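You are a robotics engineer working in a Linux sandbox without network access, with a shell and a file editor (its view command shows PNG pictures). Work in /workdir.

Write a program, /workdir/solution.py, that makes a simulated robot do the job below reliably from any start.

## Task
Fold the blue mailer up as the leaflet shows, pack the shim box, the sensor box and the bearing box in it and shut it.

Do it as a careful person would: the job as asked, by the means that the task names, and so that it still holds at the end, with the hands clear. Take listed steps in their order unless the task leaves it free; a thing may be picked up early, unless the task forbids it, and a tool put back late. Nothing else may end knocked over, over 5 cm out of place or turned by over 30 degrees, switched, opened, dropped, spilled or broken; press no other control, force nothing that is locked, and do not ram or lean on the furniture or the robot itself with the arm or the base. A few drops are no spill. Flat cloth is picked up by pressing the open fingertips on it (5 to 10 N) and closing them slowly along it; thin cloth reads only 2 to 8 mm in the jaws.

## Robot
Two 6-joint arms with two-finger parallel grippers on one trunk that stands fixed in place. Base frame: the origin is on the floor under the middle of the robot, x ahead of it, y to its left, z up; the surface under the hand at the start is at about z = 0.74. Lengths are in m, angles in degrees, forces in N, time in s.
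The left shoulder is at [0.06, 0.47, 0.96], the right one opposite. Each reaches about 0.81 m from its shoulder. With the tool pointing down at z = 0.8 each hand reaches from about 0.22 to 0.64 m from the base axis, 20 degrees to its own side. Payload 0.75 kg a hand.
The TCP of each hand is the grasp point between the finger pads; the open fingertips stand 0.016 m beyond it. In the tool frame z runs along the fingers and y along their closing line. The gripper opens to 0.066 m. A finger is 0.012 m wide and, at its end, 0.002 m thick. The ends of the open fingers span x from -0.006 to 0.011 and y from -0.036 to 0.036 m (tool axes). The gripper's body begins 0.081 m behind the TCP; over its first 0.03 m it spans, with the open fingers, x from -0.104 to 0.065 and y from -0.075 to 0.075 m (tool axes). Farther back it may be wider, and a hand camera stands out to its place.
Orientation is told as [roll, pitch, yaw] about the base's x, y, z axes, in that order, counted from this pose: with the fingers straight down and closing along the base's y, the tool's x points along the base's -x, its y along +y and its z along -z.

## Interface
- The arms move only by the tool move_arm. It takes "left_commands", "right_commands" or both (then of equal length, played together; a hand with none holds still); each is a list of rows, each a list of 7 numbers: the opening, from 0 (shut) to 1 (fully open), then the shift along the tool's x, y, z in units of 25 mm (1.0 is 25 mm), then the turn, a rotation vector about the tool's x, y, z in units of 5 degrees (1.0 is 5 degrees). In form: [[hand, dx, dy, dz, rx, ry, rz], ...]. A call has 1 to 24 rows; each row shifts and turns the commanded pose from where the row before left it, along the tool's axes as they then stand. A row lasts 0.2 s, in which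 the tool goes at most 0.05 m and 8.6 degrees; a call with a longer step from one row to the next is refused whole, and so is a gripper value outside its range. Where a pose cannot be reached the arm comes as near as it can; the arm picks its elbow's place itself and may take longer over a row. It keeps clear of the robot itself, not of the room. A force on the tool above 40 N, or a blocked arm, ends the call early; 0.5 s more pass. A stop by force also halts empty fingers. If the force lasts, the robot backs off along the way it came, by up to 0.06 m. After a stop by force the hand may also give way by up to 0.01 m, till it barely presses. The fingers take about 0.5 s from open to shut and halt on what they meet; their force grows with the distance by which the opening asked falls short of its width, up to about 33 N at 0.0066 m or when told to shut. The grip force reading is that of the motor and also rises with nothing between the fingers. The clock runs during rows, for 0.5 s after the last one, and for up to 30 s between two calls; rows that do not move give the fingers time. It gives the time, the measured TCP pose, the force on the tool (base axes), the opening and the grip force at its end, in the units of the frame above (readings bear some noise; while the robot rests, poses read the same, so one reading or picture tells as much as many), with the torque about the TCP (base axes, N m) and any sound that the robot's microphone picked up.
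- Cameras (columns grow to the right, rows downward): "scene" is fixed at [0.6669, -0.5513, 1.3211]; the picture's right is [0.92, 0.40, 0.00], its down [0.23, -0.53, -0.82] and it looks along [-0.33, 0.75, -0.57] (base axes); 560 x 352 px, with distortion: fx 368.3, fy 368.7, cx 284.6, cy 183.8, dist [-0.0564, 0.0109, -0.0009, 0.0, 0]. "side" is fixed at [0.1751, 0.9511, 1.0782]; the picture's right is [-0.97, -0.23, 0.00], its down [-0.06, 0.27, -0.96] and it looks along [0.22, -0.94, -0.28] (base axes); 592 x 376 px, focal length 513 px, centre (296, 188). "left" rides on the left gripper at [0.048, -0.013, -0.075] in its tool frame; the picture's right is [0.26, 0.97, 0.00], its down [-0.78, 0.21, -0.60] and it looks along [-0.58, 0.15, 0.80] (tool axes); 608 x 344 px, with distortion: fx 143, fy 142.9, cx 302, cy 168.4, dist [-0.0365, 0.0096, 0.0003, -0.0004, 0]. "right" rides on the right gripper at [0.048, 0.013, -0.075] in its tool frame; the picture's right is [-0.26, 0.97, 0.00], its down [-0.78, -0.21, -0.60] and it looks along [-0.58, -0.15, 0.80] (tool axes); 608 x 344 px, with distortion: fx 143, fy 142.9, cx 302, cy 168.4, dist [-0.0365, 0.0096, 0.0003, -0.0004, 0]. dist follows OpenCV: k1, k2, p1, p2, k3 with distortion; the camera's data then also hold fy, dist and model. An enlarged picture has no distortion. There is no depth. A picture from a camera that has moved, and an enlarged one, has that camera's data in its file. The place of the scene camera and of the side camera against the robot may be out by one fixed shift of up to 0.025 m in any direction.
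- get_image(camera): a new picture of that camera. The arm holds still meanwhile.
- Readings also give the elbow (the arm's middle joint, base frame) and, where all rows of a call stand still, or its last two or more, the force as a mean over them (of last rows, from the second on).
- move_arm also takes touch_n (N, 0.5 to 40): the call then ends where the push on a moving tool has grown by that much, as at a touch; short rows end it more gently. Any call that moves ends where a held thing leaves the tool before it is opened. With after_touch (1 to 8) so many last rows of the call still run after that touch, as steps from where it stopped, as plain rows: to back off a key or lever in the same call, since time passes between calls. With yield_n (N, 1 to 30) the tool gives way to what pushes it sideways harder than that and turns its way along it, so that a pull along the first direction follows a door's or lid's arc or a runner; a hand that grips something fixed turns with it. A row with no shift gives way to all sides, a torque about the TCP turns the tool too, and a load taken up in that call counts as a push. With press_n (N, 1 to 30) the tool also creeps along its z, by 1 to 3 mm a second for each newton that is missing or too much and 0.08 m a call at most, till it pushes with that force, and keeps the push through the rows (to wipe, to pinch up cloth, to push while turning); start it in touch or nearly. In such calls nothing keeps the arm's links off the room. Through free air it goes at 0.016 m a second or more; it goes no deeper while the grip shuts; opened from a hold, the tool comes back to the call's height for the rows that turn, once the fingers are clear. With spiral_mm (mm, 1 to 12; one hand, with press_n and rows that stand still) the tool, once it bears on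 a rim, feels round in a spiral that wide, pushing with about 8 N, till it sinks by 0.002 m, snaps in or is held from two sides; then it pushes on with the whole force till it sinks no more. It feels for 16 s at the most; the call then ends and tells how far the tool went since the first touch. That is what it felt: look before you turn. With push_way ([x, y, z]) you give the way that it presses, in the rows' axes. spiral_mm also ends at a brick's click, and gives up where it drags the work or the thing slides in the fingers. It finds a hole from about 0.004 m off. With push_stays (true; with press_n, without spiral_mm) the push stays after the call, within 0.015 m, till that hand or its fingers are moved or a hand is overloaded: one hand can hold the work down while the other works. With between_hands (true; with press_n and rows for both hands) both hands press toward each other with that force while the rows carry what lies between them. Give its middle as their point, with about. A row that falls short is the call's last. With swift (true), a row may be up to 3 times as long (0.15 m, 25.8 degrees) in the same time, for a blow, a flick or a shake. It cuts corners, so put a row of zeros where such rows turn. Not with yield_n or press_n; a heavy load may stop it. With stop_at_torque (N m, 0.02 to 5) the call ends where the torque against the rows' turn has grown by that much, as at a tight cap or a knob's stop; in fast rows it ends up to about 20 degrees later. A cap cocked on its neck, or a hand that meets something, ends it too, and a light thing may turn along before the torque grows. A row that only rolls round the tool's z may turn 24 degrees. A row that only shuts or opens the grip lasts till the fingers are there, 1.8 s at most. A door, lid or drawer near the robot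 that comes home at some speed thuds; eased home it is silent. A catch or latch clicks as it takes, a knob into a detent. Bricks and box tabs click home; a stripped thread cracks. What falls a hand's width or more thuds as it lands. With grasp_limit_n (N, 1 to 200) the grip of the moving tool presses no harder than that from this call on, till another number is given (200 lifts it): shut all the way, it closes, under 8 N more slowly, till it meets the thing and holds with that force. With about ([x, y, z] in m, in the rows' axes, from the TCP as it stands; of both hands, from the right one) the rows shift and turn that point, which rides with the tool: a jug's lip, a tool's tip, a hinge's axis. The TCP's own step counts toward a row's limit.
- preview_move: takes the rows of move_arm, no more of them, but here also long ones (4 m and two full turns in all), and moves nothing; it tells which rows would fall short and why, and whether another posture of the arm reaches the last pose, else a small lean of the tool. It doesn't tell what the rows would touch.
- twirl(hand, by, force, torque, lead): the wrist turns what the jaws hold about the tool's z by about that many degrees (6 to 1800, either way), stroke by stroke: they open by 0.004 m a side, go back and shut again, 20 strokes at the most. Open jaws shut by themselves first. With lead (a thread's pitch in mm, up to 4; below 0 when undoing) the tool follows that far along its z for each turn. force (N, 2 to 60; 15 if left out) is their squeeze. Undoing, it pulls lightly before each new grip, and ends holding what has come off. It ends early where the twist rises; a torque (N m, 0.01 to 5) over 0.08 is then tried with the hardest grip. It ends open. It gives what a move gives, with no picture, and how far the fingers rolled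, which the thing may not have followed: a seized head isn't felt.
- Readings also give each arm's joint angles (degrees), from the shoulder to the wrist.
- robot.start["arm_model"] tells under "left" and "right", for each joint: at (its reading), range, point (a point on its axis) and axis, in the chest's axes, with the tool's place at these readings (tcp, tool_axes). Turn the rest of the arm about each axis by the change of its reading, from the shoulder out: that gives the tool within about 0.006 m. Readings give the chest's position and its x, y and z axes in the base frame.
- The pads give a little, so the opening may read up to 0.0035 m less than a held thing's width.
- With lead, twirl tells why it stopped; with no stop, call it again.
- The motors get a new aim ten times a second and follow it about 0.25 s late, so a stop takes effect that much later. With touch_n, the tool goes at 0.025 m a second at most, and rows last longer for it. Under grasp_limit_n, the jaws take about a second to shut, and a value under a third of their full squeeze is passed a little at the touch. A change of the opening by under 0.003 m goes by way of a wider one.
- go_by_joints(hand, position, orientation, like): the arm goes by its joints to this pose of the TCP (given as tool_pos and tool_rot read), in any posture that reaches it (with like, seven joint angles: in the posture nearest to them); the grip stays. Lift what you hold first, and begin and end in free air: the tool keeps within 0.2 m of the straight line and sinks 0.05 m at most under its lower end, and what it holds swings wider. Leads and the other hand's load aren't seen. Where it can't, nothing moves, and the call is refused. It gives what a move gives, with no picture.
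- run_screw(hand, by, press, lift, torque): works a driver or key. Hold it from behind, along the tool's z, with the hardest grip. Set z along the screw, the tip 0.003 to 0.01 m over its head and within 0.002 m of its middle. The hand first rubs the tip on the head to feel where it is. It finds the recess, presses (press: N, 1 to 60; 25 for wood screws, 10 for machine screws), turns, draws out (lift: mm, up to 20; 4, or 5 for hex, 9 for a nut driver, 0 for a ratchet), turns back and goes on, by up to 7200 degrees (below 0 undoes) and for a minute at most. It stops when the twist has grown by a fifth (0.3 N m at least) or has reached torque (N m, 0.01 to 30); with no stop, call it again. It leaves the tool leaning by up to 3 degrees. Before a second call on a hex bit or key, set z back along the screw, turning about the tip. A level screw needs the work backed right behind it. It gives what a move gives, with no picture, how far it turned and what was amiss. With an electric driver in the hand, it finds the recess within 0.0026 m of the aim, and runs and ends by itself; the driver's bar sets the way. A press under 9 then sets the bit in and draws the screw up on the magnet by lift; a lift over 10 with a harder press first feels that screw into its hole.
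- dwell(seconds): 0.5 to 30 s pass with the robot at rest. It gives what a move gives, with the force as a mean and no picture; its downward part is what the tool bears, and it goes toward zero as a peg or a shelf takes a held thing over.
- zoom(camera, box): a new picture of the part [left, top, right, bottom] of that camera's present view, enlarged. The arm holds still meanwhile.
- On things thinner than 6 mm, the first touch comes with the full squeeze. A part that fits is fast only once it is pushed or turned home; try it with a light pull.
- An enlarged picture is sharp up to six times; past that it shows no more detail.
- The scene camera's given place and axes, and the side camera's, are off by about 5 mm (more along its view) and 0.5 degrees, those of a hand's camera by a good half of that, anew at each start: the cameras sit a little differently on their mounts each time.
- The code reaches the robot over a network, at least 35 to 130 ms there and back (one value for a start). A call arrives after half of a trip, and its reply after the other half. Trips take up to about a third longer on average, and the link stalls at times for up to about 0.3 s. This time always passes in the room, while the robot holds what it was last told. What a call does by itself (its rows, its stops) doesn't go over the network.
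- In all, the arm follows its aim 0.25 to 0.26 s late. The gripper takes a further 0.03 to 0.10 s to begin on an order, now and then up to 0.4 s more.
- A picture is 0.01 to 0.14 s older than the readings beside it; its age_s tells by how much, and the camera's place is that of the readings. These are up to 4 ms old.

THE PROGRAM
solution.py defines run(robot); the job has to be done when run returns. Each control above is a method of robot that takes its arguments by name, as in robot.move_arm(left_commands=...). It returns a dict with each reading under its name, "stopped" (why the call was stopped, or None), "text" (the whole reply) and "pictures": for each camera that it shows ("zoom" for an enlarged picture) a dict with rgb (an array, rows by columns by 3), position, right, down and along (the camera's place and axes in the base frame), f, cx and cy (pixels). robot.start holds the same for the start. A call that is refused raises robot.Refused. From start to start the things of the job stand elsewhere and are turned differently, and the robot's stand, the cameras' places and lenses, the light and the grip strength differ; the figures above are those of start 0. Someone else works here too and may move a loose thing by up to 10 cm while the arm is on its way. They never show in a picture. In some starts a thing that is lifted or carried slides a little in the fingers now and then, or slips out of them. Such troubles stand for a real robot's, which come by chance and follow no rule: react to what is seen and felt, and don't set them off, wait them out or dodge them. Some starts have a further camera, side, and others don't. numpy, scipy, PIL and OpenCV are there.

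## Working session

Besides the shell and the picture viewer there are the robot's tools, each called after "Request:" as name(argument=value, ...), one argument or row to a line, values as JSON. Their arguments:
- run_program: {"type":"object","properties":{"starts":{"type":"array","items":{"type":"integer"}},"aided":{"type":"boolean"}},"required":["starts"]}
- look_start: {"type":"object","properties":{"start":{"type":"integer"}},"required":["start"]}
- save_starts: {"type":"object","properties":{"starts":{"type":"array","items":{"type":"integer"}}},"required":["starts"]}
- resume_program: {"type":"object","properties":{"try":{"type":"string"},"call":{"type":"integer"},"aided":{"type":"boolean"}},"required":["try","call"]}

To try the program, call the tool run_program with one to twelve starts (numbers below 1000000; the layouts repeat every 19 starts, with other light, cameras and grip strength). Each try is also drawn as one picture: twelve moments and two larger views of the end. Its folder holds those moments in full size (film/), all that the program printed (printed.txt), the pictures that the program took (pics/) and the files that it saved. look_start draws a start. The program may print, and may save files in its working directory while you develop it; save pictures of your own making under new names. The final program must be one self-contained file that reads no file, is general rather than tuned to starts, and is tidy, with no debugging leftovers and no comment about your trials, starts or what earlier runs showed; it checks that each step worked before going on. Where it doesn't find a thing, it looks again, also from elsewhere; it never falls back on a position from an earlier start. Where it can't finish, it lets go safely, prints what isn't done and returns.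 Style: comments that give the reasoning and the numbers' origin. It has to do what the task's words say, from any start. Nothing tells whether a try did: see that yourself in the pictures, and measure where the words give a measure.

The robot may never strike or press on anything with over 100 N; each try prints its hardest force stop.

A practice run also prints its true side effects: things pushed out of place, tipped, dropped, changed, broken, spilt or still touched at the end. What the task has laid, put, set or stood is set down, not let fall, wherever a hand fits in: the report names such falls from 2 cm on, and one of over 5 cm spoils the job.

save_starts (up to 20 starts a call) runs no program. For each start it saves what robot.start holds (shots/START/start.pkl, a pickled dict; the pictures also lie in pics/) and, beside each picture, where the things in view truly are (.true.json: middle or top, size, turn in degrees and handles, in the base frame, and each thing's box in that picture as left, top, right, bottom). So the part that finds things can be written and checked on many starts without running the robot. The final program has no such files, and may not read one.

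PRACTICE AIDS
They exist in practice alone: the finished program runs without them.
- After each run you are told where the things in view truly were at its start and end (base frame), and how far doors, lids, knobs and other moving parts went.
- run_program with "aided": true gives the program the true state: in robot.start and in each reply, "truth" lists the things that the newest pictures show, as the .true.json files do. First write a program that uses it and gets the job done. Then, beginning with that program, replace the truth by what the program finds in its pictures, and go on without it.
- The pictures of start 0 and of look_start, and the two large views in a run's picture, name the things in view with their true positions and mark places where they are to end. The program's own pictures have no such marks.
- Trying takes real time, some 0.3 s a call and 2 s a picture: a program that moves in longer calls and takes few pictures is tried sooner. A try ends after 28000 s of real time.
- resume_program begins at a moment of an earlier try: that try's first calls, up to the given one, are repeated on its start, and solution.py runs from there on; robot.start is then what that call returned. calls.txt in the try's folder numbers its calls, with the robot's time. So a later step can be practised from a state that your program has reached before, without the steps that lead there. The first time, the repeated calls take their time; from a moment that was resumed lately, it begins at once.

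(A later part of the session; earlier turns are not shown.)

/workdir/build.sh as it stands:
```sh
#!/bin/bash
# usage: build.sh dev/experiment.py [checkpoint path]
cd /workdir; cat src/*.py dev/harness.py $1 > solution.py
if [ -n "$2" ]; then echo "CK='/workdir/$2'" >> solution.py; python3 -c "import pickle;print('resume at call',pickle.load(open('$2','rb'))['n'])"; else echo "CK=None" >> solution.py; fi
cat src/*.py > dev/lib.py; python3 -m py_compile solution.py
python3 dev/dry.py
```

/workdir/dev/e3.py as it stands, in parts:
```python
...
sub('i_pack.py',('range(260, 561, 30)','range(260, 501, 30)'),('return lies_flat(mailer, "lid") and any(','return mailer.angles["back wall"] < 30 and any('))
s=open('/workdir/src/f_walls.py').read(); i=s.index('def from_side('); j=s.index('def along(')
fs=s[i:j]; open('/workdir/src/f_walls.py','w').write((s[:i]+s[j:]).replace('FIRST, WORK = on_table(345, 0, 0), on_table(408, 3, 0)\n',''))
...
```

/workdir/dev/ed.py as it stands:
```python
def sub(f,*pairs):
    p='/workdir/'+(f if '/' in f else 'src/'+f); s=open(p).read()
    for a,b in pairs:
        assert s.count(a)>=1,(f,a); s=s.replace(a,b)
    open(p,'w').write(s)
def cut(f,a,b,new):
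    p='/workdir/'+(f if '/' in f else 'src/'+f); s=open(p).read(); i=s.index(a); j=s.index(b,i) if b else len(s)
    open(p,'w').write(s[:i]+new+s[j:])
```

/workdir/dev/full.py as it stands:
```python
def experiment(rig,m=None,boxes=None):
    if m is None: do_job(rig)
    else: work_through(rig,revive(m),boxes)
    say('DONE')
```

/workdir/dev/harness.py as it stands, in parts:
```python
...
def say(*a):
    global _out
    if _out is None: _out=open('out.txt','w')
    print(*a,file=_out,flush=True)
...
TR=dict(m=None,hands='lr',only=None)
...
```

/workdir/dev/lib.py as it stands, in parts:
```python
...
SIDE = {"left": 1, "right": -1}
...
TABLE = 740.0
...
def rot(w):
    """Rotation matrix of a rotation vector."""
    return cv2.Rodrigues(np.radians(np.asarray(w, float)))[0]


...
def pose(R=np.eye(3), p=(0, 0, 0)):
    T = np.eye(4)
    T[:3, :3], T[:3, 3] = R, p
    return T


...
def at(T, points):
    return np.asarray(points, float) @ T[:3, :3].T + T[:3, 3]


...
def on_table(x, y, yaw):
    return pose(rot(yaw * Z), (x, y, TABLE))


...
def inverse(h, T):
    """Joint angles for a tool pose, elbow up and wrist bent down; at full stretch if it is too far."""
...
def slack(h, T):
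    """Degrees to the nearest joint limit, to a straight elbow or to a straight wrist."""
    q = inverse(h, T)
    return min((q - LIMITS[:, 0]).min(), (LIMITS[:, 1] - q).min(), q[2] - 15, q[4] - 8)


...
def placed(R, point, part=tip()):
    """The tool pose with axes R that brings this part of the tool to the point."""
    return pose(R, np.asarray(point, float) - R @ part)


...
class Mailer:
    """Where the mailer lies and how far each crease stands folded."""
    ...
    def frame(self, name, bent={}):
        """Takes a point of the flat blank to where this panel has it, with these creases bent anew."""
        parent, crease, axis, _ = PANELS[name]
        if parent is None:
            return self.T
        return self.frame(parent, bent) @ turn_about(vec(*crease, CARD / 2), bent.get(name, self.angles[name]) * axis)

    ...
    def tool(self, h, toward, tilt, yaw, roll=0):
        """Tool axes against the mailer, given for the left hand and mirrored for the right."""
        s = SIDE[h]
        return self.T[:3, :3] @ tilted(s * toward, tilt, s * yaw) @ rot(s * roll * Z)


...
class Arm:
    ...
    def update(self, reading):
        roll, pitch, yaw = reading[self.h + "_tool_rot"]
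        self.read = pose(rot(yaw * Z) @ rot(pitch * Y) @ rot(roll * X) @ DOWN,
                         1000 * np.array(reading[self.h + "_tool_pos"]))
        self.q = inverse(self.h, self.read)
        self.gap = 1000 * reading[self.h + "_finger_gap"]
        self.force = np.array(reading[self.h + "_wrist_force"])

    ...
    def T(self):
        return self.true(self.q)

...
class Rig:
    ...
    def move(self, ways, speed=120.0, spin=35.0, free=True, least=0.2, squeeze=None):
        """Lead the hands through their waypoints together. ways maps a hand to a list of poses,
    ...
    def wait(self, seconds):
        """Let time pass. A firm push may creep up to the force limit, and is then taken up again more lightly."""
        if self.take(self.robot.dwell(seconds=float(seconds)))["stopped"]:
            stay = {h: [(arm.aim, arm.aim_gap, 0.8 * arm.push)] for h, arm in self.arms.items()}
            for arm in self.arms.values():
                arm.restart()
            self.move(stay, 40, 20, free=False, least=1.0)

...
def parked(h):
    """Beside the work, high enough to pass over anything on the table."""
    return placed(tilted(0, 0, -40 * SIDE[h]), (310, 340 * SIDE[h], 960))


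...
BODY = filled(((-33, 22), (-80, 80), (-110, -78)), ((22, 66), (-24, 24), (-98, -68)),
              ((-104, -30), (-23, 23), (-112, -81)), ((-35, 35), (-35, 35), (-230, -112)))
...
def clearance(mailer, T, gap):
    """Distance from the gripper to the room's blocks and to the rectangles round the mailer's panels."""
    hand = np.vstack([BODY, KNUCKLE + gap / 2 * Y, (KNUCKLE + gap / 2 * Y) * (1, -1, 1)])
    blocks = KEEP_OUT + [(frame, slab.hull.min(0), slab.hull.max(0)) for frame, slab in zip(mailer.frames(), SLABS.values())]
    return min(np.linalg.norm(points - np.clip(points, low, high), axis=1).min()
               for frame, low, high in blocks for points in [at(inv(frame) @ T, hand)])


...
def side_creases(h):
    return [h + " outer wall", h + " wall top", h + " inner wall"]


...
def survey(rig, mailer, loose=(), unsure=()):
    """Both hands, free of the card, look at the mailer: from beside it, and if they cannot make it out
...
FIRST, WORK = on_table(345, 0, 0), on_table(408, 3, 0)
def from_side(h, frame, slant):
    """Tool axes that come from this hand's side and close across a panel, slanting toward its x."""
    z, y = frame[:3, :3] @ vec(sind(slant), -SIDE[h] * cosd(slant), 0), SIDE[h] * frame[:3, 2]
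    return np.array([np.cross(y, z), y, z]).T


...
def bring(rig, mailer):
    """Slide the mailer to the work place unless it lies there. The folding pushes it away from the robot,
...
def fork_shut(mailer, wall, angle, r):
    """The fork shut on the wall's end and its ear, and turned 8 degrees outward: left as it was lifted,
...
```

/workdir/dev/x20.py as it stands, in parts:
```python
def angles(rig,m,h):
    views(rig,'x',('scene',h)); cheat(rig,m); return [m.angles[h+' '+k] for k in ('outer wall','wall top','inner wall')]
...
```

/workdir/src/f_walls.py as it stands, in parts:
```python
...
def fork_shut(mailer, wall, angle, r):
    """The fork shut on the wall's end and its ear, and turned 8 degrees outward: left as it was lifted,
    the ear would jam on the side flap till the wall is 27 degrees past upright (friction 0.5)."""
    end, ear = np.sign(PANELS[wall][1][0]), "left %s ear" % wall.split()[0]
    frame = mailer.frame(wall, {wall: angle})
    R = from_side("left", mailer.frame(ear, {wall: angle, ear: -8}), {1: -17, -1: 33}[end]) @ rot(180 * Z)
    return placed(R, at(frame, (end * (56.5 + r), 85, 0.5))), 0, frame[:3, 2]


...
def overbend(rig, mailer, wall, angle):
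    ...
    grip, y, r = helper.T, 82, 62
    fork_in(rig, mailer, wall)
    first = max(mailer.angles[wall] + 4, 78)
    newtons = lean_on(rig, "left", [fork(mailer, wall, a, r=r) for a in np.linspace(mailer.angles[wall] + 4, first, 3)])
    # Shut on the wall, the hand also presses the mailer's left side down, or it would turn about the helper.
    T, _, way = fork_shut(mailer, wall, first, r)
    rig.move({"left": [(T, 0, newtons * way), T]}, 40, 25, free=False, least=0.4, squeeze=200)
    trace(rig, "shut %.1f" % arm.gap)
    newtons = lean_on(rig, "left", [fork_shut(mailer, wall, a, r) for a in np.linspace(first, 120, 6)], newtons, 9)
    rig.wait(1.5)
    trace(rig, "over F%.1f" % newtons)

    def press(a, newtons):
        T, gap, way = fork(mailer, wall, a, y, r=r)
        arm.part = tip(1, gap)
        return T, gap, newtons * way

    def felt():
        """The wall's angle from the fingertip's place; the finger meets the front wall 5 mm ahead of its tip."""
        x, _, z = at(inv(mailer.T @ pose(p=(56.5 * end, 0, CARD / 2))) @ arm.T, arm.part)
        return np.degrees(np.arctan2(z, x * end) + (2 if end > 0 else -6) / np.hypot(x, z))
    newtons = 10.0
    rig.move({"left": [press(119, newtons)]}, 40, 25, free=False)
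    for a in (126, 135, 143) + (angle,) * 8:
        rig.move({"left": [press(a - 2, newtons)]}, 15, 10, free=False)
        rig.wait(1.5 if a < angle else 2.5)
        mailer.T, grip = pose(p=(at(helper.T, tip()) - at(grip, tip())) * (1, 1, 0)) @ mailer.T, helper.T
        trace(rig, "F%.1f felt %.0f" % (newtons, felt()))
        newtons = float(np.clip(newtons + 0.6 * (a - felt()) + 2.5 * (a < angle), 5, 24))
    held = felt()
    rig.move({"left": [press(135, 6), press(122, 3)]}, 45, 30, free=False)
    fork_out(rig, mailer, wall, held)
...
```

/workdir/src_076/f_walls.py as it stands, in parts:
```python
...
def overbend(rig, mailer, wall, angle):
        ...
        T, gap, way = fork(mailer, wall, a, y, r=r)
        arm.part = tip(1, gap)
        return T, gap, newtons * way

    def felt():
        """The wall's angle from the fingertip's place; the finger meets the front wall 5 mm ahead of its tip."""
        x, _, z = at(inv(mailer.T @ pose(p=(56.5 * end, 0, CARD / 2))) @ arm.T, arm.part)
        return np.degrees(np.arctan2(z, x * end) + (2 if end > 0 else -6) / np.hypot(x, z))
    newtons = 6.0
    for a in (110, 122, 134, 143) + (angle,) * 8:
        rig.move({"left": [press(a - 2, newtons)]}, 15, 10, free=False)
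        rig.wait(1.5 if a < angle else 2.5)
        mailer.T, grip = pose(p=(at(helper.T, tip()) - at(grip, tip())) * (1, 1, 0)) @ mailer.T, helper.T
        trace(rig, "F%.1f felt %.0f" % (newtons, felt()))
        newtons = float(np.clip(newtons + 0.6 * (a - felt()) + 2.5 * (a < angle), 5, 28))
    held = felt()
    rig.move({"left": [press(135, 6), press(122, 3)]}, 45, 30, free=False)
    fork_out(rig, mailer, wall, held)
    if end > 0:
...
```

```bash
cd /workdir/dev; cat > t2.py <<'EOF'
from lib import *
np.set_printoptions(precision=0,suppress=True)
for wall,angs in (('back wall',(78,106,112,120)),('front wall',(78,106,120))):
  for X0,yaw in ((393,8),(393,-8),(432,8),(432,-8)):
    m=Mailer(on_table(X0,3,yaw))
    print(wall,X0,yaw,*[inverse('left',fork_shut(m,wall,a,62)[0])[[1,3,4,5]] for a in angs], 'z',*['%.0f'%(at(fork_shut(m,wall,a,62)[0],BODY)[:,2].min()-TABLE) for a in angs])
EOF
python3 t2.py
```

```text
back wall 393 8 [  50.   97.   67. -132.] [  43.  111.   59. -170.] [  42.  115.   58. -179.] [ 42. 121.  58. 169.] z 20 25 23 20
back wall 393 -8 [  61.   80.   78. -116.] [  51.   88.   68. -154.] [  49.   91.   66. -163.] [  48.   95.   64. -175.] z 20 25 23 20
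back wall 432 8 [  54.   93.   68. -125.] [  46.  105.   59. -163.] [  45.  109.   57. -172.] [ 44. 115.  57. 175.] z 20 25 23 20
back wall 432 -8 [  69.   78.   81. -107.] [  56.   84.   69. -147.] [  54.   86.   67. -156.] [  52.   90.   65. -169.] z 20 25 23 20
front wall 393 8 [ 28. 160.  43.  -7.] [ 31. 114.  41.  48.] [35. 99. 48. 70.] z 17 25 22
front wall 393 -8 [ 31. 121.  46.   8.] [36. 85. 52. 61.] [42. 75. 60. 81.] z 17 25 22
front wall 432 8 [ 30. 151.  40.  -2.] [ 33. 106.  41.  55.] [38. 92. 49. 76.] z 17 25 22
front wall 432 -8 [ 33. 113.  46.  14.] [40. 79. 54. 67.] [46. 71. 63. 86.] z 17 25 22
```

```bash
cd /workdir/dev; cat > e4.py <<'EOF'
from ed import *
sub('f_walls.py',('''    """The fork shut on the wall's end and its ear, and turned 8 degrees outward: left as it was lifted,
    the ear would jam on the side flap till the wall is 27 degrees past upright (friction 0.5)."""''','''    """The fork shut on the wall's end and its ear, and turned outward as far as the arm's reach allows. That
    bends the ear out: left as it was lifted, it would jam on the side flap as the wall passes upright."""'''),
('''    R = from_side("left", mailer.frame(ear, {wall: angle, ear: -8}), {1: -17, -1: 33}[end]) @ rot(180 * Z)
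''','''    bent = mailer.frame(ear, {wall: angle, ear: np.interp(angle, (78, 102), (-6, -21))})
    R = from_side("left", bent, {1: -17, -1: 33}[end]) @ rot(180 * Z)
'''),
('np.linspace(first, 120, 6)], newtons, 9)\n    rig.wait(1.5)','np.linspace(first, 102, 4)], newtons, 9)\n    rig.wait(4)'),
('''    newtons = 10.0
    rig.move({"left": [press(119, newtons)]}, 40, 25, free=False)
    for a in (126, 135, 143) + (angle,) * 8:''','''    newtons = 6.0
    rig.move({"left": [press(103, newtons)]}, 40, 25, free=False)
    for a in (112, 123, 134, 143) + (angle,) * 8:'''))
EOF
python3 e4.py; sed -i 's/(78,106,112,120)/(78,86,94,102)/; s/(78,106,120)/(78,90,102)/' t2.py; cd ..;  ./build.sh dev/full.py; cd dev; python3 t2.py
```

```text
Done: the back wall raised
Done: the back wall upright
Done: the front wall raised
Done: the front wall upright
Done: the left ears in
Done: the right ears in
Done: the left wall latched
Done: the right wall latched
Done: the shim box packed
Done: the sensor box packed
Done: the bearing box packed
Done: the left lid wing folded
Done: the right lid wing folded
Done: the lid shut
DONE
dry: 861 s shift_blank:971 l tip+1/Lbe -3,tip+1/Lwing -3,tip+1/lid -3; shift_blank:971 r tip-1/Rout -3,tip+1/Rout -3; fork_out:1130 l f+1/Lfe -1,f+1/Lbe 3; overbend:1179 r rail/Rwing 3; fork_in:1121 l f+1/Lfe 1; enter_floor:1231 r f+1/F 2,f-1/F 2; enter_floor:1231 l f+1/F 2,f-1/F 2; overfold:1257 r f+1/Rbe 3,f+1/Rfe 3; roll_flap:1402 l rail/o_rail 9; roll_flap:1415 l f+1/Lbe 3; roll_flap:1402 r rail/o_rail 9; roll_flap:1415 r f-1/Rbe 3; set_down:1552 l rail/lid 4; pick:1542 r rail/plate 10
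back wall 393 8 [  49.   99.   66. -133.] [  48.   96.   66. -140.] [  47.   93.   66. -147.] [  46.   89.   64. -153.] z 20 25 28 30
back wall 393 -8 [  60.   81.   76. -117.] [  59.   79.   78. -125.] [  59.   76.   78. -132.] [  57.   73.   78. -140.] z 20 25 28 30
back wall 432 8 [  53.   95.   66. -126.] [  52.   92.   67. -134.] [  52.   89.   67. -140.] [  50.   85.   66. -146.] z 20 25 28 30
back wall 432 -8 [  67.   79.   79. -109.] [  66.   77.   81. -117.] [  66.   74.   82. -125.] [  64.   70.   82. -132.] z 20 25 28 30
front wall 393 8 [ 28. 156.  43.  -6.] [ 27. 152.  38.  11.] [ 27. 145.  32.  31.] z 18 26 32
front wall 393 -8 [ 31. 117.  46.   9.] [ 30. 112.  43.  28.] [ 30. 105.  39.  50.] z 18 26 32
front wall 432 8 [ 30. 147.  40.  -0.] [ 30. 142.  36.  17.] [ 29. 134.  31.  39.] z 18 26 32
front wall 432 -8 [ 33. 109.  46.  16.] [ 33. 104.  43.  35.] [33. 96. 40. 57.] z 18 26 32
```

```bash
cd /workdir; AT=455,-45,-13 python3 dev/dry.py | tail -4; cat > dev/t3.py <<'EOF'
def experiment(rig,m=None,boxes=None):
    for at_,B,F in (((440,40,12),85,0),((380,-40,-14),85,50),((450,-30,-12),50,0),((370,30,14),85,85)):
        m=Mailer(on_table(*at_)); m.angles.update({'back wall':B,'front wall':F}); TR['m']=m
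        rig.move({h: [parked(h)] for h in SIDE}, 200, 40); survey(rig,m)
        bring(rig,m); say('MISHAP no',m.T[:2,3])
    m=Mailer(on_table(445,-20,10)); m.angles.update({'back wall':85,'front wall':85,'left lid wing':102,'right lid wing':102}); TR['m']=m
    for h in SIDE: m.angles.update(zip(side_creases(h) + [h + " front ear", h + " back ear"], (90, 79, 101, 90, 90)))
    bring(rig,m); say('MISHAP no',m.T[:2,3])
EOF
./build.sh dev/t3.py; ./build.sh dev/full.py >/dev/null
```

```text
Done: the right lid wing folded
Done: the lid shut
DONE
dry: 871 s shift_blank:971 l tip+1/Lbe -3,tip+1/Lwing -3,tip+1/lid -3; shift_blank:971 r tip-1/Rout -3,tip+1/Rout -3; fork_out:1130 l f+1/Lfe -1,f+1/Lbe 3; overbend:1179 r rail/Rwing 3; fork_in:1121 l f+1/Lfe 1; enter_floor:1231 r f+1/F 2,f-1/F 2; enter_floor:1231 l f+1/F 2,f-1/F 2; overfold:1257 r f+1/Rbe 3,f+1/Rfe 3; roll_flap:1402 l rail/o_rail 9; roll_flap:1415 l f+1/Lbe 3; roll_flap:1402 r rail/o_rail 9; roll_flap:1415 r f-1/Rbe 3; set_down:1552 l rail/lid 4; pick:1542 r rail/plate 10
MISHAP no [408.   3.]
MISHAP no [408.   3.]
MISHAP no [408.   3.]
MISHAP no [408.   3.]
MISHAP no [408.   3.]
dry: 82 s shift_blank:971 l tip-1/Lout -4,tip-1/Lin -4,tip-1/Ltop -4; shift_blank:971 r rail/Rwing -46,f-1/Rbe -15,rail/lid -6; shift_blank:967 r slack 0
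```

```bash
cd /workdir/dev; cat > t2.py <<'EOF'
from lib import *
np.set_printoptions(precision=0,suppress=True)
for spot,lean in (((-5,155),(-75,25,-130)),((-15,160),(-75,25,-130)),((-15,160),(-70,25,-110)),((-20,160),(-60,25,-100)),((-20,160),(-70,20,-90)),((-15,190),(-70,25,-120))):
  o=[]
  for at_,B,F in (((440,40,12),85,0),((380,-40,-14),85,50),((450,-30,-12),50,0),((370,30,14),85,60),((460,-50,14),85,60),((460,50,-14),85,60)):
    m=Mailer(on_table(*at_)); m.angles.update({'back wall':B,'front wall':F}); g=Mailer(WORK); g.angles=m.angles; r=[]
    for h,s in SIDE.items():
        T=placed(m.tool(h,*lean),at(m.T,(spot[0],s*spot[1],4))); U=placed(T[:3,:3],at(g.T,(spot[0],s*spot[1],4)))
        r.append((min(slack(h,T),slack(h,U),slack(h,pose(p=50*Z)@T)),min(clearance(m,T,0),clearance(g,U,0))))
    o.append('%.0f/%.0f'%tuple(np.min(r,0)))
  print(spot,lean,*o)
EOF
python3 t2.py
```

```text
(-5, 155) (-75, 25, -130) 8/8 1/8 8/21 -1/8 7/8 7/8
(-15, 160) (-75, 25, -130) 7/19 -0/19 7/21 -1/19 6/19 6/19
(-15, 160) (-70, 25, -110) 4/21 -3/21 5/21 -4/21 4/21 4/21
(-20, 160) (-60, 25, -100) -1/21 -7/21 0/21 -6/21 -0/21 0/21
(-20, 160) (-70, 20, -90) 9/18 1/17 10/24 1/17 10/17 10/17
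(-15, 190) (-70, 25, -120) 4/21 -1/21 4/21 -4/21 3/21 3/21
```

```bash
cd /workdir/dev; sed -i 's/^for spot,lean in .*/for spot,lean in (((-15,160),(-85,15,-130)),((-20,170),(-90,15,-120)),((-20,170),(-100,18,-120)),((-20,170),(-90,10,-110))):/' t2.py; python3 t2.py
```

```text
(-15, 160) (-85, 15, -130) 19/8 12/8 21/26 11/8 21/8 21/8
(-20, 170) (-90, 15, -120) 20/11 12/9 21/26 11/9 21/9 21/9
(-20, 170) (-100, 18, -120) 22/10 14/9 23/25 13/9 22/9 22/9
(-20, 170) (-90, 10, -110) 24/10 17/10 24/29 17/10 26/10 27/10
```

```bash
cd /workdir/dev; python3 -c "
from ed import *
sub('e_fold.py',('mailer.tool(h, -75, 25, -130), at(mailer.T, (-5, s * 155,','mailer.tool(h, -90, 15, -120), at(mailer.T, (-20, s * 180,'))"; cd ..; ./build.sh dev/full.py | tail -2 | cut -c1-200
```

```text
DONE
dry: 861 s shift_blank:971 l tip+1/Lbe -3,tip+1/Lwing -3,tip+1/lid -3; shift_blank:971 r tip-1/Rout -3,tip+1/Rout -3; fork_out:1130 l f+1/Lfe -1,f+1/Lbe 3; overbend:1179 r rail/Rwing 3; fork_in:1121 l
```

Request:
run_program(
  starts=[19,21,23,24,25,26,27,28,29,30],
  aided=true,
)

```text
start 19: the program ran to its end; ended at 760 s after 436 calls; force stops 0; side effects: none; picture: runs/077_start19/film.png
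truly, at the start (base frame, m): blue mailer middle [0.278, 0.151, 0.741], turned -111.0 degrees; shim box middle [0.313, 0.445, 0.748], turned -25.0 degrees; blue mailer inside top [0.282, 0.15, 0.743], turned -111.0 degrees; sensor box middle [0.457, 0.401, 0.748], turned 153.0 degrees; bearing box middle [0.5, -0.195, 0.748], turned -167.0 degrees; blue mailer right back ear middle [0.323, 0.011, 0.741], turned to 0.0 degrees (shut 90.0, open 0.0); blue mailer right outer wall middle [0.232, 0.03, 0.741], turned to -0.0 degrees (shut 90.0, open 0.0); blue mailer right wall top middle [0.218, -0.008, 0.741], turned to 0.0 degrees (shut 90.0, open 0.0); blue mailer right inner wall middle [0.204, -0.044, 0.741], turned to 0.0 degrees (shut 90.0, open 0.0); blue mailer back wall middle [0.365, 0.118, 0.741], turned to -0.0 degrees (shut 90.0, open 0.0); blue mailer right lid wing middle [0.411, -0.016, 0.741], turned to 0.0 degrees (shut 90.0, open 0.0); blue mailer right front ear middle [0.151, 0.076, 0.741], turned to -0.0 degrees (shut 90.0, open 0.0); blue mailer lid middle [0.45, 0.086, 0.741], turned to -0.0 degrees (shut 90.0, open 0.0); blue mailer front wall middle [0.191, 0.184, 0.741], turned to -0.0 degrees (shut 90.0, open 0.0); blue mailer left back ear middle [0.405, 0.226, 0.741], turned to 0.0 degrees (shut 90.0, open 0.0); blue mailer left outer wall middle [0.324, 0.273, 0.741], turned to -0.0 degrees (shut 90.0, open 0.0)
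truly, at the end (base frame, m): blue mailer middle [0.414, 0.004, 0.741], turned -89.0 degrees; shim box middle [0.313, 0.445, 0.748], turned -25.0 degrees; blue mailer inside top [0.418, 0.004, 0.743], turned -89.0 degrees; sensor box middle [0.466, 0.44, 0.748], turned -179.0 degrees; bearing box middle [0.498, -0.438, 0.748], turned -180.0 degrees; blue mailer left inner wall middle [0.411, 0.206, 0.772], turned to 9.0 degrees (shut 90.0, open 0.0); blue mailer left wall top middle [0.411, 0.173, 0.751], turned to 18.9 degrees (shut 90.0, open 0.0); blue mailer right inner wall middle [0.417, -0.205, 0.742], turned to -0.0 degrees (shut 90.0, open 0.0); blue mailer right wall top middle [0.416, -0.166, 0.742], turned to -0.0 degrees (shut 90.0, open 0.0); blue mailer right front ear middle [0.379, -0.081, 0.779], turned to 102.4 degrees (shut 90.0, open 0.0); blue mailer left front ear middle [0.377, 0.088, 0.779], turned to 102.0 degrees (shut 90.0, open 0.0); blue mailer left outer wall middle [0.412, 0.134, 0.745], turned to 6.1 degrees (shut 90.0, open 0.0); blue mailer right outer wall middle [0.415, -0.126, 0.742], turned to 0.0 degrees (shut 90.0, open 0.0); blue mailer right back ear middle [0.467, -0.08, 0.784], turned to 102.6 degrees (shut 90.0, open 0.0); blue mailer left back ear middle [0.482, 0.12, 0.774], turned to 9.9 degrees (shut 90.0, open 0.0); blue mailer right lid wing middle [0.546, -0.103, 0.843], turned to 1.2 degrees (shut 90.0, open 0.0)
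truly, parts that move: blue mailer right back ear turns from 90 (shut) to 0 (open) degrees: 0 at the start, -21.3 to 172 on the way, 102.6 at the end; blue mailer right outer wall turns from 90 (shut) to 0 (open) degrees: -0 at the start, -0 to 0.8 on the way, 0 at the end; blue mailer right wall top turns from 90 (shut) to 0 (open) degrees: 0 at the start, -0.1 to 0 on the way, -0 at the end; blue mailer right inner wall turns from 90 (shut) to 0 (open) degrees: 0 at the start, -0.1 to 0 on the way, -0 at the end; blue mailer back wall turns from 90 (shut) to 0 (open) degrees: -0 at the start, -0 to 150 on the way, 61 at the end; blue mailer right lid wing turns from 90 (shut) to 0 (open) degrees: 0 at the start, 0 to 3.2 on the way, 1.2 at the end; blue mailer right front ear turns from 90 (shut) to 0 (open) degrees: -0 at the start, -30.8 to 172 on the way, 102.4 at the end; blue mailer lid turns from 90 (shut) to 0 (open) degrees: -0 at the start, -35.7 to 0.8 on the way, -17.3 at the end
Done: the back wall raised
Done: the back wall upright
Done: the front wall raised
Done: the front wall upright
Done: the left ears in
Done: the right ears in

start 21: the program ran to its end; ended at 888 s after 511 calls; force stops 0; side effects: none; picture: runs/077_start21/film.png
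truly, at the start (base frame, m): blue mailer middle [0.242, 0.035, 0.741], turned -90.0 degrees; shim box middle [0.231, 0.36, 0.748], turned 98.0 degrees; blue mailer inside top [0.246, 0.035, 0.743], turned -90.0 degrees; sensor box middle [0.465, 0.265, 0.748], turned 146.0 degrees; bearing box middle [0.4, -0.411, 0.748], turned -59.0 degrees; blue mailer right back ear middle [0.334, -0.079, 0.741], turned to 0.0 degrees (shut 90.0, open 0.0); blue mailer right lid wing middle [0.427, -0.072, 0.741], turned to 0.0 degrees (shut 90.0, open 0.0); blue mailer right outer wall middle [0.243, -0.095, 0.741], turned to -0.0 degrees (shut 90.0, open 0.0); blue mailer back wall middle [0.335, 0.036, 0.741], turned to -0.0 degrees (shut 90.0, open 0.0); blue mailer right wall top middle [0.243, -0.135, 0.741], turned to 0.0 degrees (shut 90.0, open 0.0); blue mailer right inner wall middle [0.244, -0.174, 0.741], turned to 0.0 degrees (shut 90.0, open 0.0); blue mailer lid middle [0.426, 0.037, 0.741], turned to -0.0 degrees (shut 90.0, open 0.0); blue mailer right front ear middle [0.151, -0.081, 0.741], turned to -0.0 degrees (shut 90.0, open 0.0); blue mailer tuck flap middle [0.514, 0.037, 0.741], turned to -0.0 degrees (shut 90.0, open 0.0); blue mailer left back ear middle [0.332, 0.151, 0.741], turned to 0.0 degrees (shut 90.0, open 0.0); blue mailer left inner wall middle [0.24, 0.244, 0.741], turned to 0.0 degrees (shut 90.0, open 0.0)
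truly, at the end (base frame, m): blue mailer middle [0.41, 0.003, 0.741], turned -90.0 degrees; shim box middle [0.291, 0.401, 0.748], turned -180.0 degrees; blue mailer inside top [0.414, 0.003, 0.743], turned -90.0 degrees; sensor box middle [0.472, 0.439, 0.748], turned -180.0 degrees; bearing box middle [0.412, -0.441, 0.748], turned 0.0 degrees; blue mailer left inner wall middle [0.41, 0.206, 0.771], turned to 3.6 degrees (shut 90.0, open 0.0); blue mailer left wall top middle [0.41, 0.172, 0.75], turned to 22.3 degrees (shut 90.0, open 0.0); blue mailer right inner wall middle [0.411, -0.206, 0.742], turned to 0.1 degrees (shut 90.0, open 0.0); blue mailer right wall top middle [0.411, -0.167, 0.742], turned to -0.0 degrees (shut 90.0, open 0.0); blue mailer right front ear middle [0.373, -0.082, 0.78], turned to 102.2 degrees (shut 90.0, open 0.0); blue mailer left front ear middle [0.372, 0.088, 0.78], turned to 102.0 degrees (shut 90.0, open 0.0); blue mailer right outer wall middle [0.411, -0.127, 0.742], turned to 0.0 degrees (shut 90.0, open 0.0); blue mailer left outer wall middle [0.41, 0.133, 0.745], turned to 5.6 degrees (shut 90.0, open 0.0); blue mailer right back ear middle [0.463, -0.081, 0.784], turned to 102.3 degrees (shut 90.0, open 0.0); blue mailer left back ear middle [0.477, 0.117, 0.776], turned to 17.2 degrees (shut 90.0, open 0.0); blue mailer right lid wing middle [0.539, -0.106, 0.846], turned to 1.2 degrees (shut 90.0, open 0.0)
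truly, parts that move: blue mailer right back ear turns from 90 (shut) to 0 (open) degrees: 0 at the start, -16.3 to 172 on the way, 102.3 at the end; blue mailer right lid wing turns from 90 (shut) to 0 (open) degrees: 0 at the start, -0.2 to 1.6 on the way, 1.2 at the end; blue mailer right outer wall turns from 90 (shut) to 0 (open) degrees: -0 at the start, -0.1 to 1.7 on the way, 0 at the end; blue mailer back wall turns from 90 (shut) to 0 (open) degrees: -0 at the start, -0 to 148.3 on the way, 60.9 at the end; blue mailer right wall top turns from 90 (shut) to 0 (open) degrees: 0 at the start, -0.2 to 0 on the way, -0 at the end; blue mailer right inner wall turns from 90 (shut) to 0 (open) degrees: 0 at the start, 0 to 0.3 on the way, 0.1 at the end; blue mailer lid turns from 90 (shut) to 0 (open) degrees: -0 at the start, -30 to 0.7 on the way, -13.6 at the end; blue mailer right front ear turns from 90 (shut) to 0 (open) degrees: -0 at the start, -2.3 to 172 on the way, 102.2 at the end
Done: the back wall raised
Done: the back wall upright
Done: the front wall raised
Done: the front wall upright
Done: the left ears in
Done: the right ears in

start 23: the program ran to its end; ended at 1171 s after 635 calls; force stops 0; side effects: none; picture: runs/077_start23/film.png
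truly, at the start (base frame, m): blue mailer middle [0.326, 0.052, 0.741], turned -102.0 degrees; shim box middle [0.288, 0.431, 0.748], turned 56.0 degrees; blue mailer inside top [0.33, 0.052, 0.743], turned -102.0 degrees; sensor box middle [0.512, 0.355, 0.748], turned 133.0 degrees; bearing box middle [0.477, -0.179, 0.748], turned 53.0 degrees; blue mailer left inner wall middle [0.368, 0.257, 0.741], turned to 0.0 degrees (shut 90.0, open 0.0); blue mailer left wall top middle [0.36, 0.219, 0.741], turned to 0.0 degrees (shut 90.0, open 0.0); blue mailer right outer wall middle [0.3, -0.075, 0.741], turned to -0.0 degrees (shut 90.0, open 0.0); blue mailer left outer wall middle [0.352, 0.18, 0.741], turned to -0.0 degrees (shut 90.0, open 0.0); blue mailer right front ear middle [0.213, -0.042, 0.741], turned to -0.0 degrees (shut 90.0, open 0.0); blue mailer right wall top middle [0.291, -0.114, 0.741], turned to 0.0 degrees (shut 90.0, open 0.0); blue mailer front wall middle [0.235, 0.071, 0.741], turned to -0.0 degrees (shut 90.0, open 0.0); blue mailer right back ear middle [0.392, -0.079, 0.741], turned to 0.0 degrees (shut 90.0, open 0.0); blue mailer left front ear middle [0.259, 0.184, 0.741], turned to -0.0 degrees (shut 90.0, open 0.0); blue mailer left back ear middle [0.439, 0.147, 0.741], turned to 0.0 degrees (shut 90.0, open 0.0); blue mailer right inner wall middle [0.283, -0.152, 0.741], turned to 0.0 degrees (shut 90.0, open 0.0)
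truly, at the end (base frame, m): blue mailer middle [0.407, 0.009, 0.741], turned -98.0 degrees; shim box middle [0.412, 0.009, 0.751], turned 173.0 degrees; blue mailer inside top [0.411, 0.009, 0.743], turned -98.0 degrees; sensor box middle [0.398, 0.01, 0.767], turned -97.0 degrees; bearing box middle [0.398, 0.013, 0.784], turned 172.0 degrees; blue mailer left wall top middle [0.419, 0.099, 0.815], turned to 79.1 degrees (shut 90.0, open 0.0); blue mailer right wall top middle [0.395, -0.08, 0.815], turned to 78.3 degrees (shut 90.0, open 0.0); blue mailer left front ear middle [0.384, 0.103, 0.78], turned to 89.9 degrees (shut 90.0, open 0.0); blue mailer left outer wall middle [0.42, 0.102, 0.778], turned to 89.7 degrees (shut 90.0, open 0.0); blue mailer left inner wall middle [0.419, 0.095, 0.78], turned to 100.2 degrees (shut 90.0, open 0.0); blue mailer left lid wing middle [0.42, 0.085, 0.786], turned to 102.2 degrees (shut 90.0, open 0.0); blue mailer right front ear middle [0.36, -0.075, 0.78], turned to 89.9 degrees (shut 90.0, open 0.0); blue mailer right outer wall middle [0.395, -0.083, 0.778], turned to 89.7 degrees (shut 90.0, open 0.0); blue mailer right inner wall middle [0.396, -0.076, 0.78], turned to 101.0 degrees (shut 90.0, open 0.0); blue mailer left back ear middle [0.45, 0.094, 0.776], turned to 89.5 degrees (shut 90.0, open 0.0); blue mailer right lid wing middle [0.399, -0.067, 0.786], turned to 101.9 degrees (shut 90.0, open 0.0)
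truly, parts that move: blue mailer left inner wall turns from 90 (shut) to 0 (open) degrees: 0 at the start, -0.2 to 110.3 on the way, 100.2 at the end; blue mailer left wall top turns from 90 (shut) to 0 (open) degrees: 0 at the start, -0.6 to 84.8 on the way, 79.1 at the end; blue mailer right outer wall turns from 90 (shut) to 0 (open) degrees: -0 at the start, -0 to 92.3 on the way, 89.7 at the end; blue mailer left outer wall turns from 90 (shut) to 0 (open) degrees: -0 at the start, -0.1 to 91.9 on the way, 89.7 at the end; blue mailer right front ear turns from 90 (shut) to 0 (open) degrees: -0 at the start, -9.7 to 172 on the way, 89.9 at the end; blue mailer right wall top turns from 90 (shut) to 0 (open) degrees: 0 at the start, -0.9 to 83.9 on the way, 78.3 at the end; blue mailer front wall turns from 90 (shut) to 0 (open) degrees: -0 at the start, -0 to 139.8 on the way, 82.8 at the end; blue mailer right back ear turns from 90 (shut) to 0 (open) degrees: 0 at the start, -15.2 to 172 on the way, 89.5 at the end
Done: the back wall raised
Done: the back wall upright
Done: the front wall raised
Done: the front wall upright
Done: the left ears in
Done: the right ears in
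Done: the left wall latched
Done: the right wall latched
On the way to the shim box packed: the shim box is not in the jaws
Done: the shim box packed
Done: the sensor box packed
Done: the bearing box packed
Done: the left lid wing folded
Done: the right lid wing folded
Done: the lid shut

start 24: the program ran to its end; ended at 1146 s after 606 calls; force stops 0; side effects: none; picture: runs/077_start24/film.png
truly, at the start (base frame, m): blue mailer middle [0.325, -0.038, 0.741], turned -90.0 degrees; shim box middle [0.286, 0.31, 0.748], turned -30.0 degrees; blue mailer inside top [0.329, -0.038, 0.743], turned -90.0 degrees; sensor box middle [0.487, 0.288, 0.748], turned -142.0 degrees; bearing box middle [0.262, -0.357, 0.748], turned -35.0 degrees; blue mailer front wall middle [0.233, -0.039, 0.741], turned to -0.0 degrees (shut 90.0, open 0.0); blue mailer right front ear middle [0.235, -0.154, 0.741], turned to -0.0 degrees (shut 90.0, open 0.0); blue mailer right outer wall middle [0.326, -0.168, 0.741], turned to -0.0 degrees (shut 90.0, open 0.0); blue mailer left front ear middle [0.233, 0.076, 0.741], turned to -0.0 degrees (shut 90.0, open 0.0); blue mailer left outer wall middle [0.324, 0.092, 0.741], turned to -0.0 degrees (shut 90.0, open 0.0); blue mailer left wall top middle [0.324, 0.132, 0.741], turned to 0.0 degrees (shut 90.0, open 0.0); blue mailer right wall top middle [0.327, -0.208, 0.741], turned to 0.0 degrees (shut 90.0, open 0.0); blue mailer left inner wall middle [0.324, 0.171, 0.741], turned to 0.0 degrees (shut 90.0, open 0.0); blue mailer back wall middle [0.418, -0.037, 0.741], turned to -0.0 degrees (shut 90.0, open 0.0); blue mailer right back ear middle [0.418, -0.152, 0.741], turned to 0.0 degrees (shut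 90.0, open 0.0); blue mailer right inner wall middle [0.327, -0.247, 0.741], turned to 0.0 degrees (shut 90.0, open 0.0)
truly, at the end (base frame, m): blue mailer middle [0.407, 0.011, 0.741], turned -92.0 degrees; shim box middle [0.411, 0.012, 0.751], turned 177.0 degrees; blue mailer inside top [0.411, 0.011, 0.743], turned -92.0 degrees; sensor box middle [0.397, 0.013, 0.767], turned -92.0 degrees; bearing box middle [0.398, 0.013, 0.784], turned 178.0 degrees; blue mailer left wall top middle [0.41, 0.101, 0.815], turned to 79.0 degrees (shut 90.0, open 0.0); blue mailer right wall top middle [0.404, -0.079, 0.815], turned to 80.1 degrees (shut 90.0, open 0.0); blue mailer left front ear middle [0.375, 0.102, 0.779], turned to 89.8 degrees (shut 90.0, open 0.0); blue mailer left outer wall middle [0.41, 0.104, 0.778], turned to 89.7 degrees (shut 90.0, open 0.0); blue mailer left inner wall middle [0.41, 0.097, 0.78], turned to 100.3 degrees (shut 90.0, open 0.0); blue mailer right front ear middle [0.368, -0.078, 0.779], turned to 89.8 degrees (shut 90.0, open 0.0); blue mailer right outer wall middle [0.404, -0.083, 0.778], turned to 89.7 degrees (shut 90.0, open 0.0); blue mailer left lid wing middle [0.417, 0.087, 0.786], turned to 101.3 degrees (shut 90.0, open 0.0); blue mailer right inner wall middle [0.404, -0.076, 0.78], turned to 99.2 degrees (shut 90.0, open 0.0); blue mailer left back ear middle [0.443, 0.1, 0.778], turned to 89.5 degrees (shut 90.0, open 0.0); blue mailer right lid wing middle [0.411, -0.066, 0.786], turned to 101.9 degrees (shut 90.0, open 0.0)
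truly, parts that move: blue mailer front wall turns from 90 (shut) to 0 (open) degrees: -0 at the start, -0 to 139.4 on the way, 82.9 at the end; blue mailer right front ear turns from 90 (shut) to 0 (open) degrees: -0 at the start, -8.7 to 172 on the way, 89.8 at the end; blue mailer right outer wall turns from 90 (shut) to 0 (open) degrees: -0 at the start, -0.1 to 92.2 on the way, 89.7 at the end; blue mailer left front ear turns from 90 (shut) to 0 (open) degrees: -0 at the start, -23.5 to 172 on the way, 89.8 at the end; blue mailer left outer wall turns from 90 (shut) to 0 (open) degrees: -0 at the start, -0.1 to 91.9 on the way, 89.7 at the end; blue mailer left wall top turns from 90 (shut) to 0 (open) degrees: 0 at the start, 0 to 87.5 on the way, 79 at the end; blue mailer right wall top turns from 90 (shut) to 0 (open) degrees: 0 at the start, -1 to 84.9 on the way, 80.1 at the end; blue mailer left inner wall turns from 90 (shut) to 0 (open) degrees: 0 at the start, -0.1 to 109.2 on the way, 100.3 at the end
Done: the back wall raised
Done: the back wall upright
Done: the front wall raised
Done: the front wall upright
Done: the left ears in
Done: the right ears in
Done: the left wall latched
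Done: the right wall latched
Done: the shim box packed
Done: the sensor box packed
Done: the bearing box packed
Done: the left lid wing folded
Done: the right lid wing folded
Done: the lid shut

start 25: the program ran to its end; ended at 1080 s after 644 calls; force stops 4, the hardest at 40 N; side effects: none; picture: runs/077_start25/film.png
truly, at the start (base frame, m): blue mailer middle [0.28, 0.01, 0.741], turned -52.0 degrees; shim box middle [0.302, 0.397, 0.748], turned -137.0 degrees; blue mailer inside top [0.283, 0.012, 0.743], turned -52.0 degrees; sensor box middle [0.461, 0.358, 0.748], turned -9.0 degrees; bearing box middle [0.351, -0.33, 0.748], turned -135.0 degrees; blue mailer tuck flap middle [0.493, 0.178, 0.741], turned to -0.0 degrees (shut 90.0, open 0.0); blue mailer left lid wing middle [0.357, 0.209, 0.741], turned to 0.0 degrees (shut 90.0, open 0.0); blue mailer lid middle [0.425, 0.124, 0.741], turned to -0.0 degrees (shut 90.0, open 0.0); blue mailer front wall middle [0.207, -0.048, 0.741], turned to -0.0 degrees (shut 90.0, open 0.0); taped carton middle [0.74, 0.434, 0.86], turned -94.0 degrees; blue mailer right outer wall middle [0.36, -0.092, 0.741], turned to -0.0 degrees (shut 90.0, open 0.0); blue mailer right front ear middle [0.279, -0.137, 0.741], turned to -0.0 degrees (shut 90.0, open 0.0); blue mailer back wall middle [0.353, 0.067, 0.741], turned to -0.0 degrees (shut 90.0, open 0.0); blue mailer right wall top middle [0.385, -0.124, 0.741], turned to 0.0 degrees (shut 90.0, open 0.0); blue mailer right back ear middle [0.423, -0.024, 0.741], turned to 0.0 degrees (shut 90.0, open 0.0); blue mailer left back ear middle [0.28, 0.157, 0.741], turned to 0.0 degrees (shut 90.0, open 0.0)
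truly, at the end (base frame, m): blue mailer middle [0.327, 0.001, 0.769], turned -94.0 degrees; shim box middle [0.289, 0.401, 0.748], turned -180.0 degrees; blue mailer inside top [0.331, 0.001, 0.768], turned -94.0 degrees; sensor box middle [0.439, 0.443, 0.748], turned 1.0 degrees; bearing box middle [0.321, -0.377, 0.748], turned 180.0 degrees; blue mailer right inner wall middle [0.311, -0.207, 0.77], turned to -0.3 degrees (shut 90.0, open 0.0); blue mailer left wall top middle [0.346, 0.163, 0.782], turned to 115.6 degrees (shut 90.0, open 0.0); blue mailer right wall top middle [0.314, -0.168, 0.77], turned to -0.1 degrees (shut 90.0, open 0.0); blue mailer left front ear middle [0.315, 0.091, 0.825], turned to 93.4 degrees (shut 90.0, open 0.0); blue mailer right front ear middle [0.302, -0.082, 0.826], turned to 101.2 degrees (shut 90.0, open 0.0); blue mailer left inner wall middle [0.342, 0.126, 0.779], turned to 63.1 degrees (shut 90.0, open 0.0); blue mailer right outer wall middle [0.317, -0.129, 0.769], turned to 0.2 degrees (shut 90.0, open 0.0); blue mailer left outer wall middle [0.339, 0.13, 0.774], turned to 9.6 degrees (shut 90.0, open 0.0); blue mailer right back ear middle [0.402, -0.12, 0.749], turned to 7.9 degrees (shut 90.0, open 0.0); blue mailer front wall middle [0.284, 0.004, 0.832], turned to 72.3 degrees (shut 90.0, open 0.0); blue mailer left back ear middle [0.418, 0.107, 0.756], turned to 26.9 degrees (shut 90.0, open 0.0)
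truly, parts that move: blue mailer tuck flap turns from 90 (shut) to 0 (open) degrees: -0 at the start, -0.8 to 0.2 on the way, -0.6 at the end; blue mailer left lid wing turns from 90 (shut) to 0 (open) degrees: 0 at the start, -11.9 to 0.6 on the way, -0.7 at the end; blue mailer lid turns from 90 (shut) to 0 (open) degrees: -0 at the start, -33.1 to 0.5 on the way, -15.5 at the end; blue mailer front wall turns from 90 (shut) to 0 (open) degrees: -0 at the start, -0 to 142.1 on the way, 72.3 at the end; blue mailer right outer wall turns from 90 (shut) to 0 (open) degrees: -0 at the start, -0 to 1 on the way, 0.2 at the end; blue mailer right front ear turns from 90 (shut) to 0 (open) degrees: -0 at the start, -14.5 to 172 on the way, 101.2 at the end; blue mailer back wall turns from 90 (shut) to 0 (open) degrees: -0 at the start, -0 to 149.4 on the way, 33.8 at the end; blue mailer right wall top turns from 90 (shut) to 0 (open) degrees: 0 at the start, -0.2 to 0.7 on the way, -0.1 at the end
On the way to the back wall raised: the sensor box is not in the jaws
Done: the back wall raised
Done: the back wall upright
Done: the front wall raised
Done: the front wall upright
Done: the left ears in
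Done: the right ears in
On the way to the left wall latched: a move was stopped: stopped in row 9 (right hand): the force on the tool passed its limit at 40 N (the readings are from after the stop)

start 26: the program ran to its end; ended at 1203 s after 666 calls; force stops 0; side effects: none; picture: runs/077_start26/film.png
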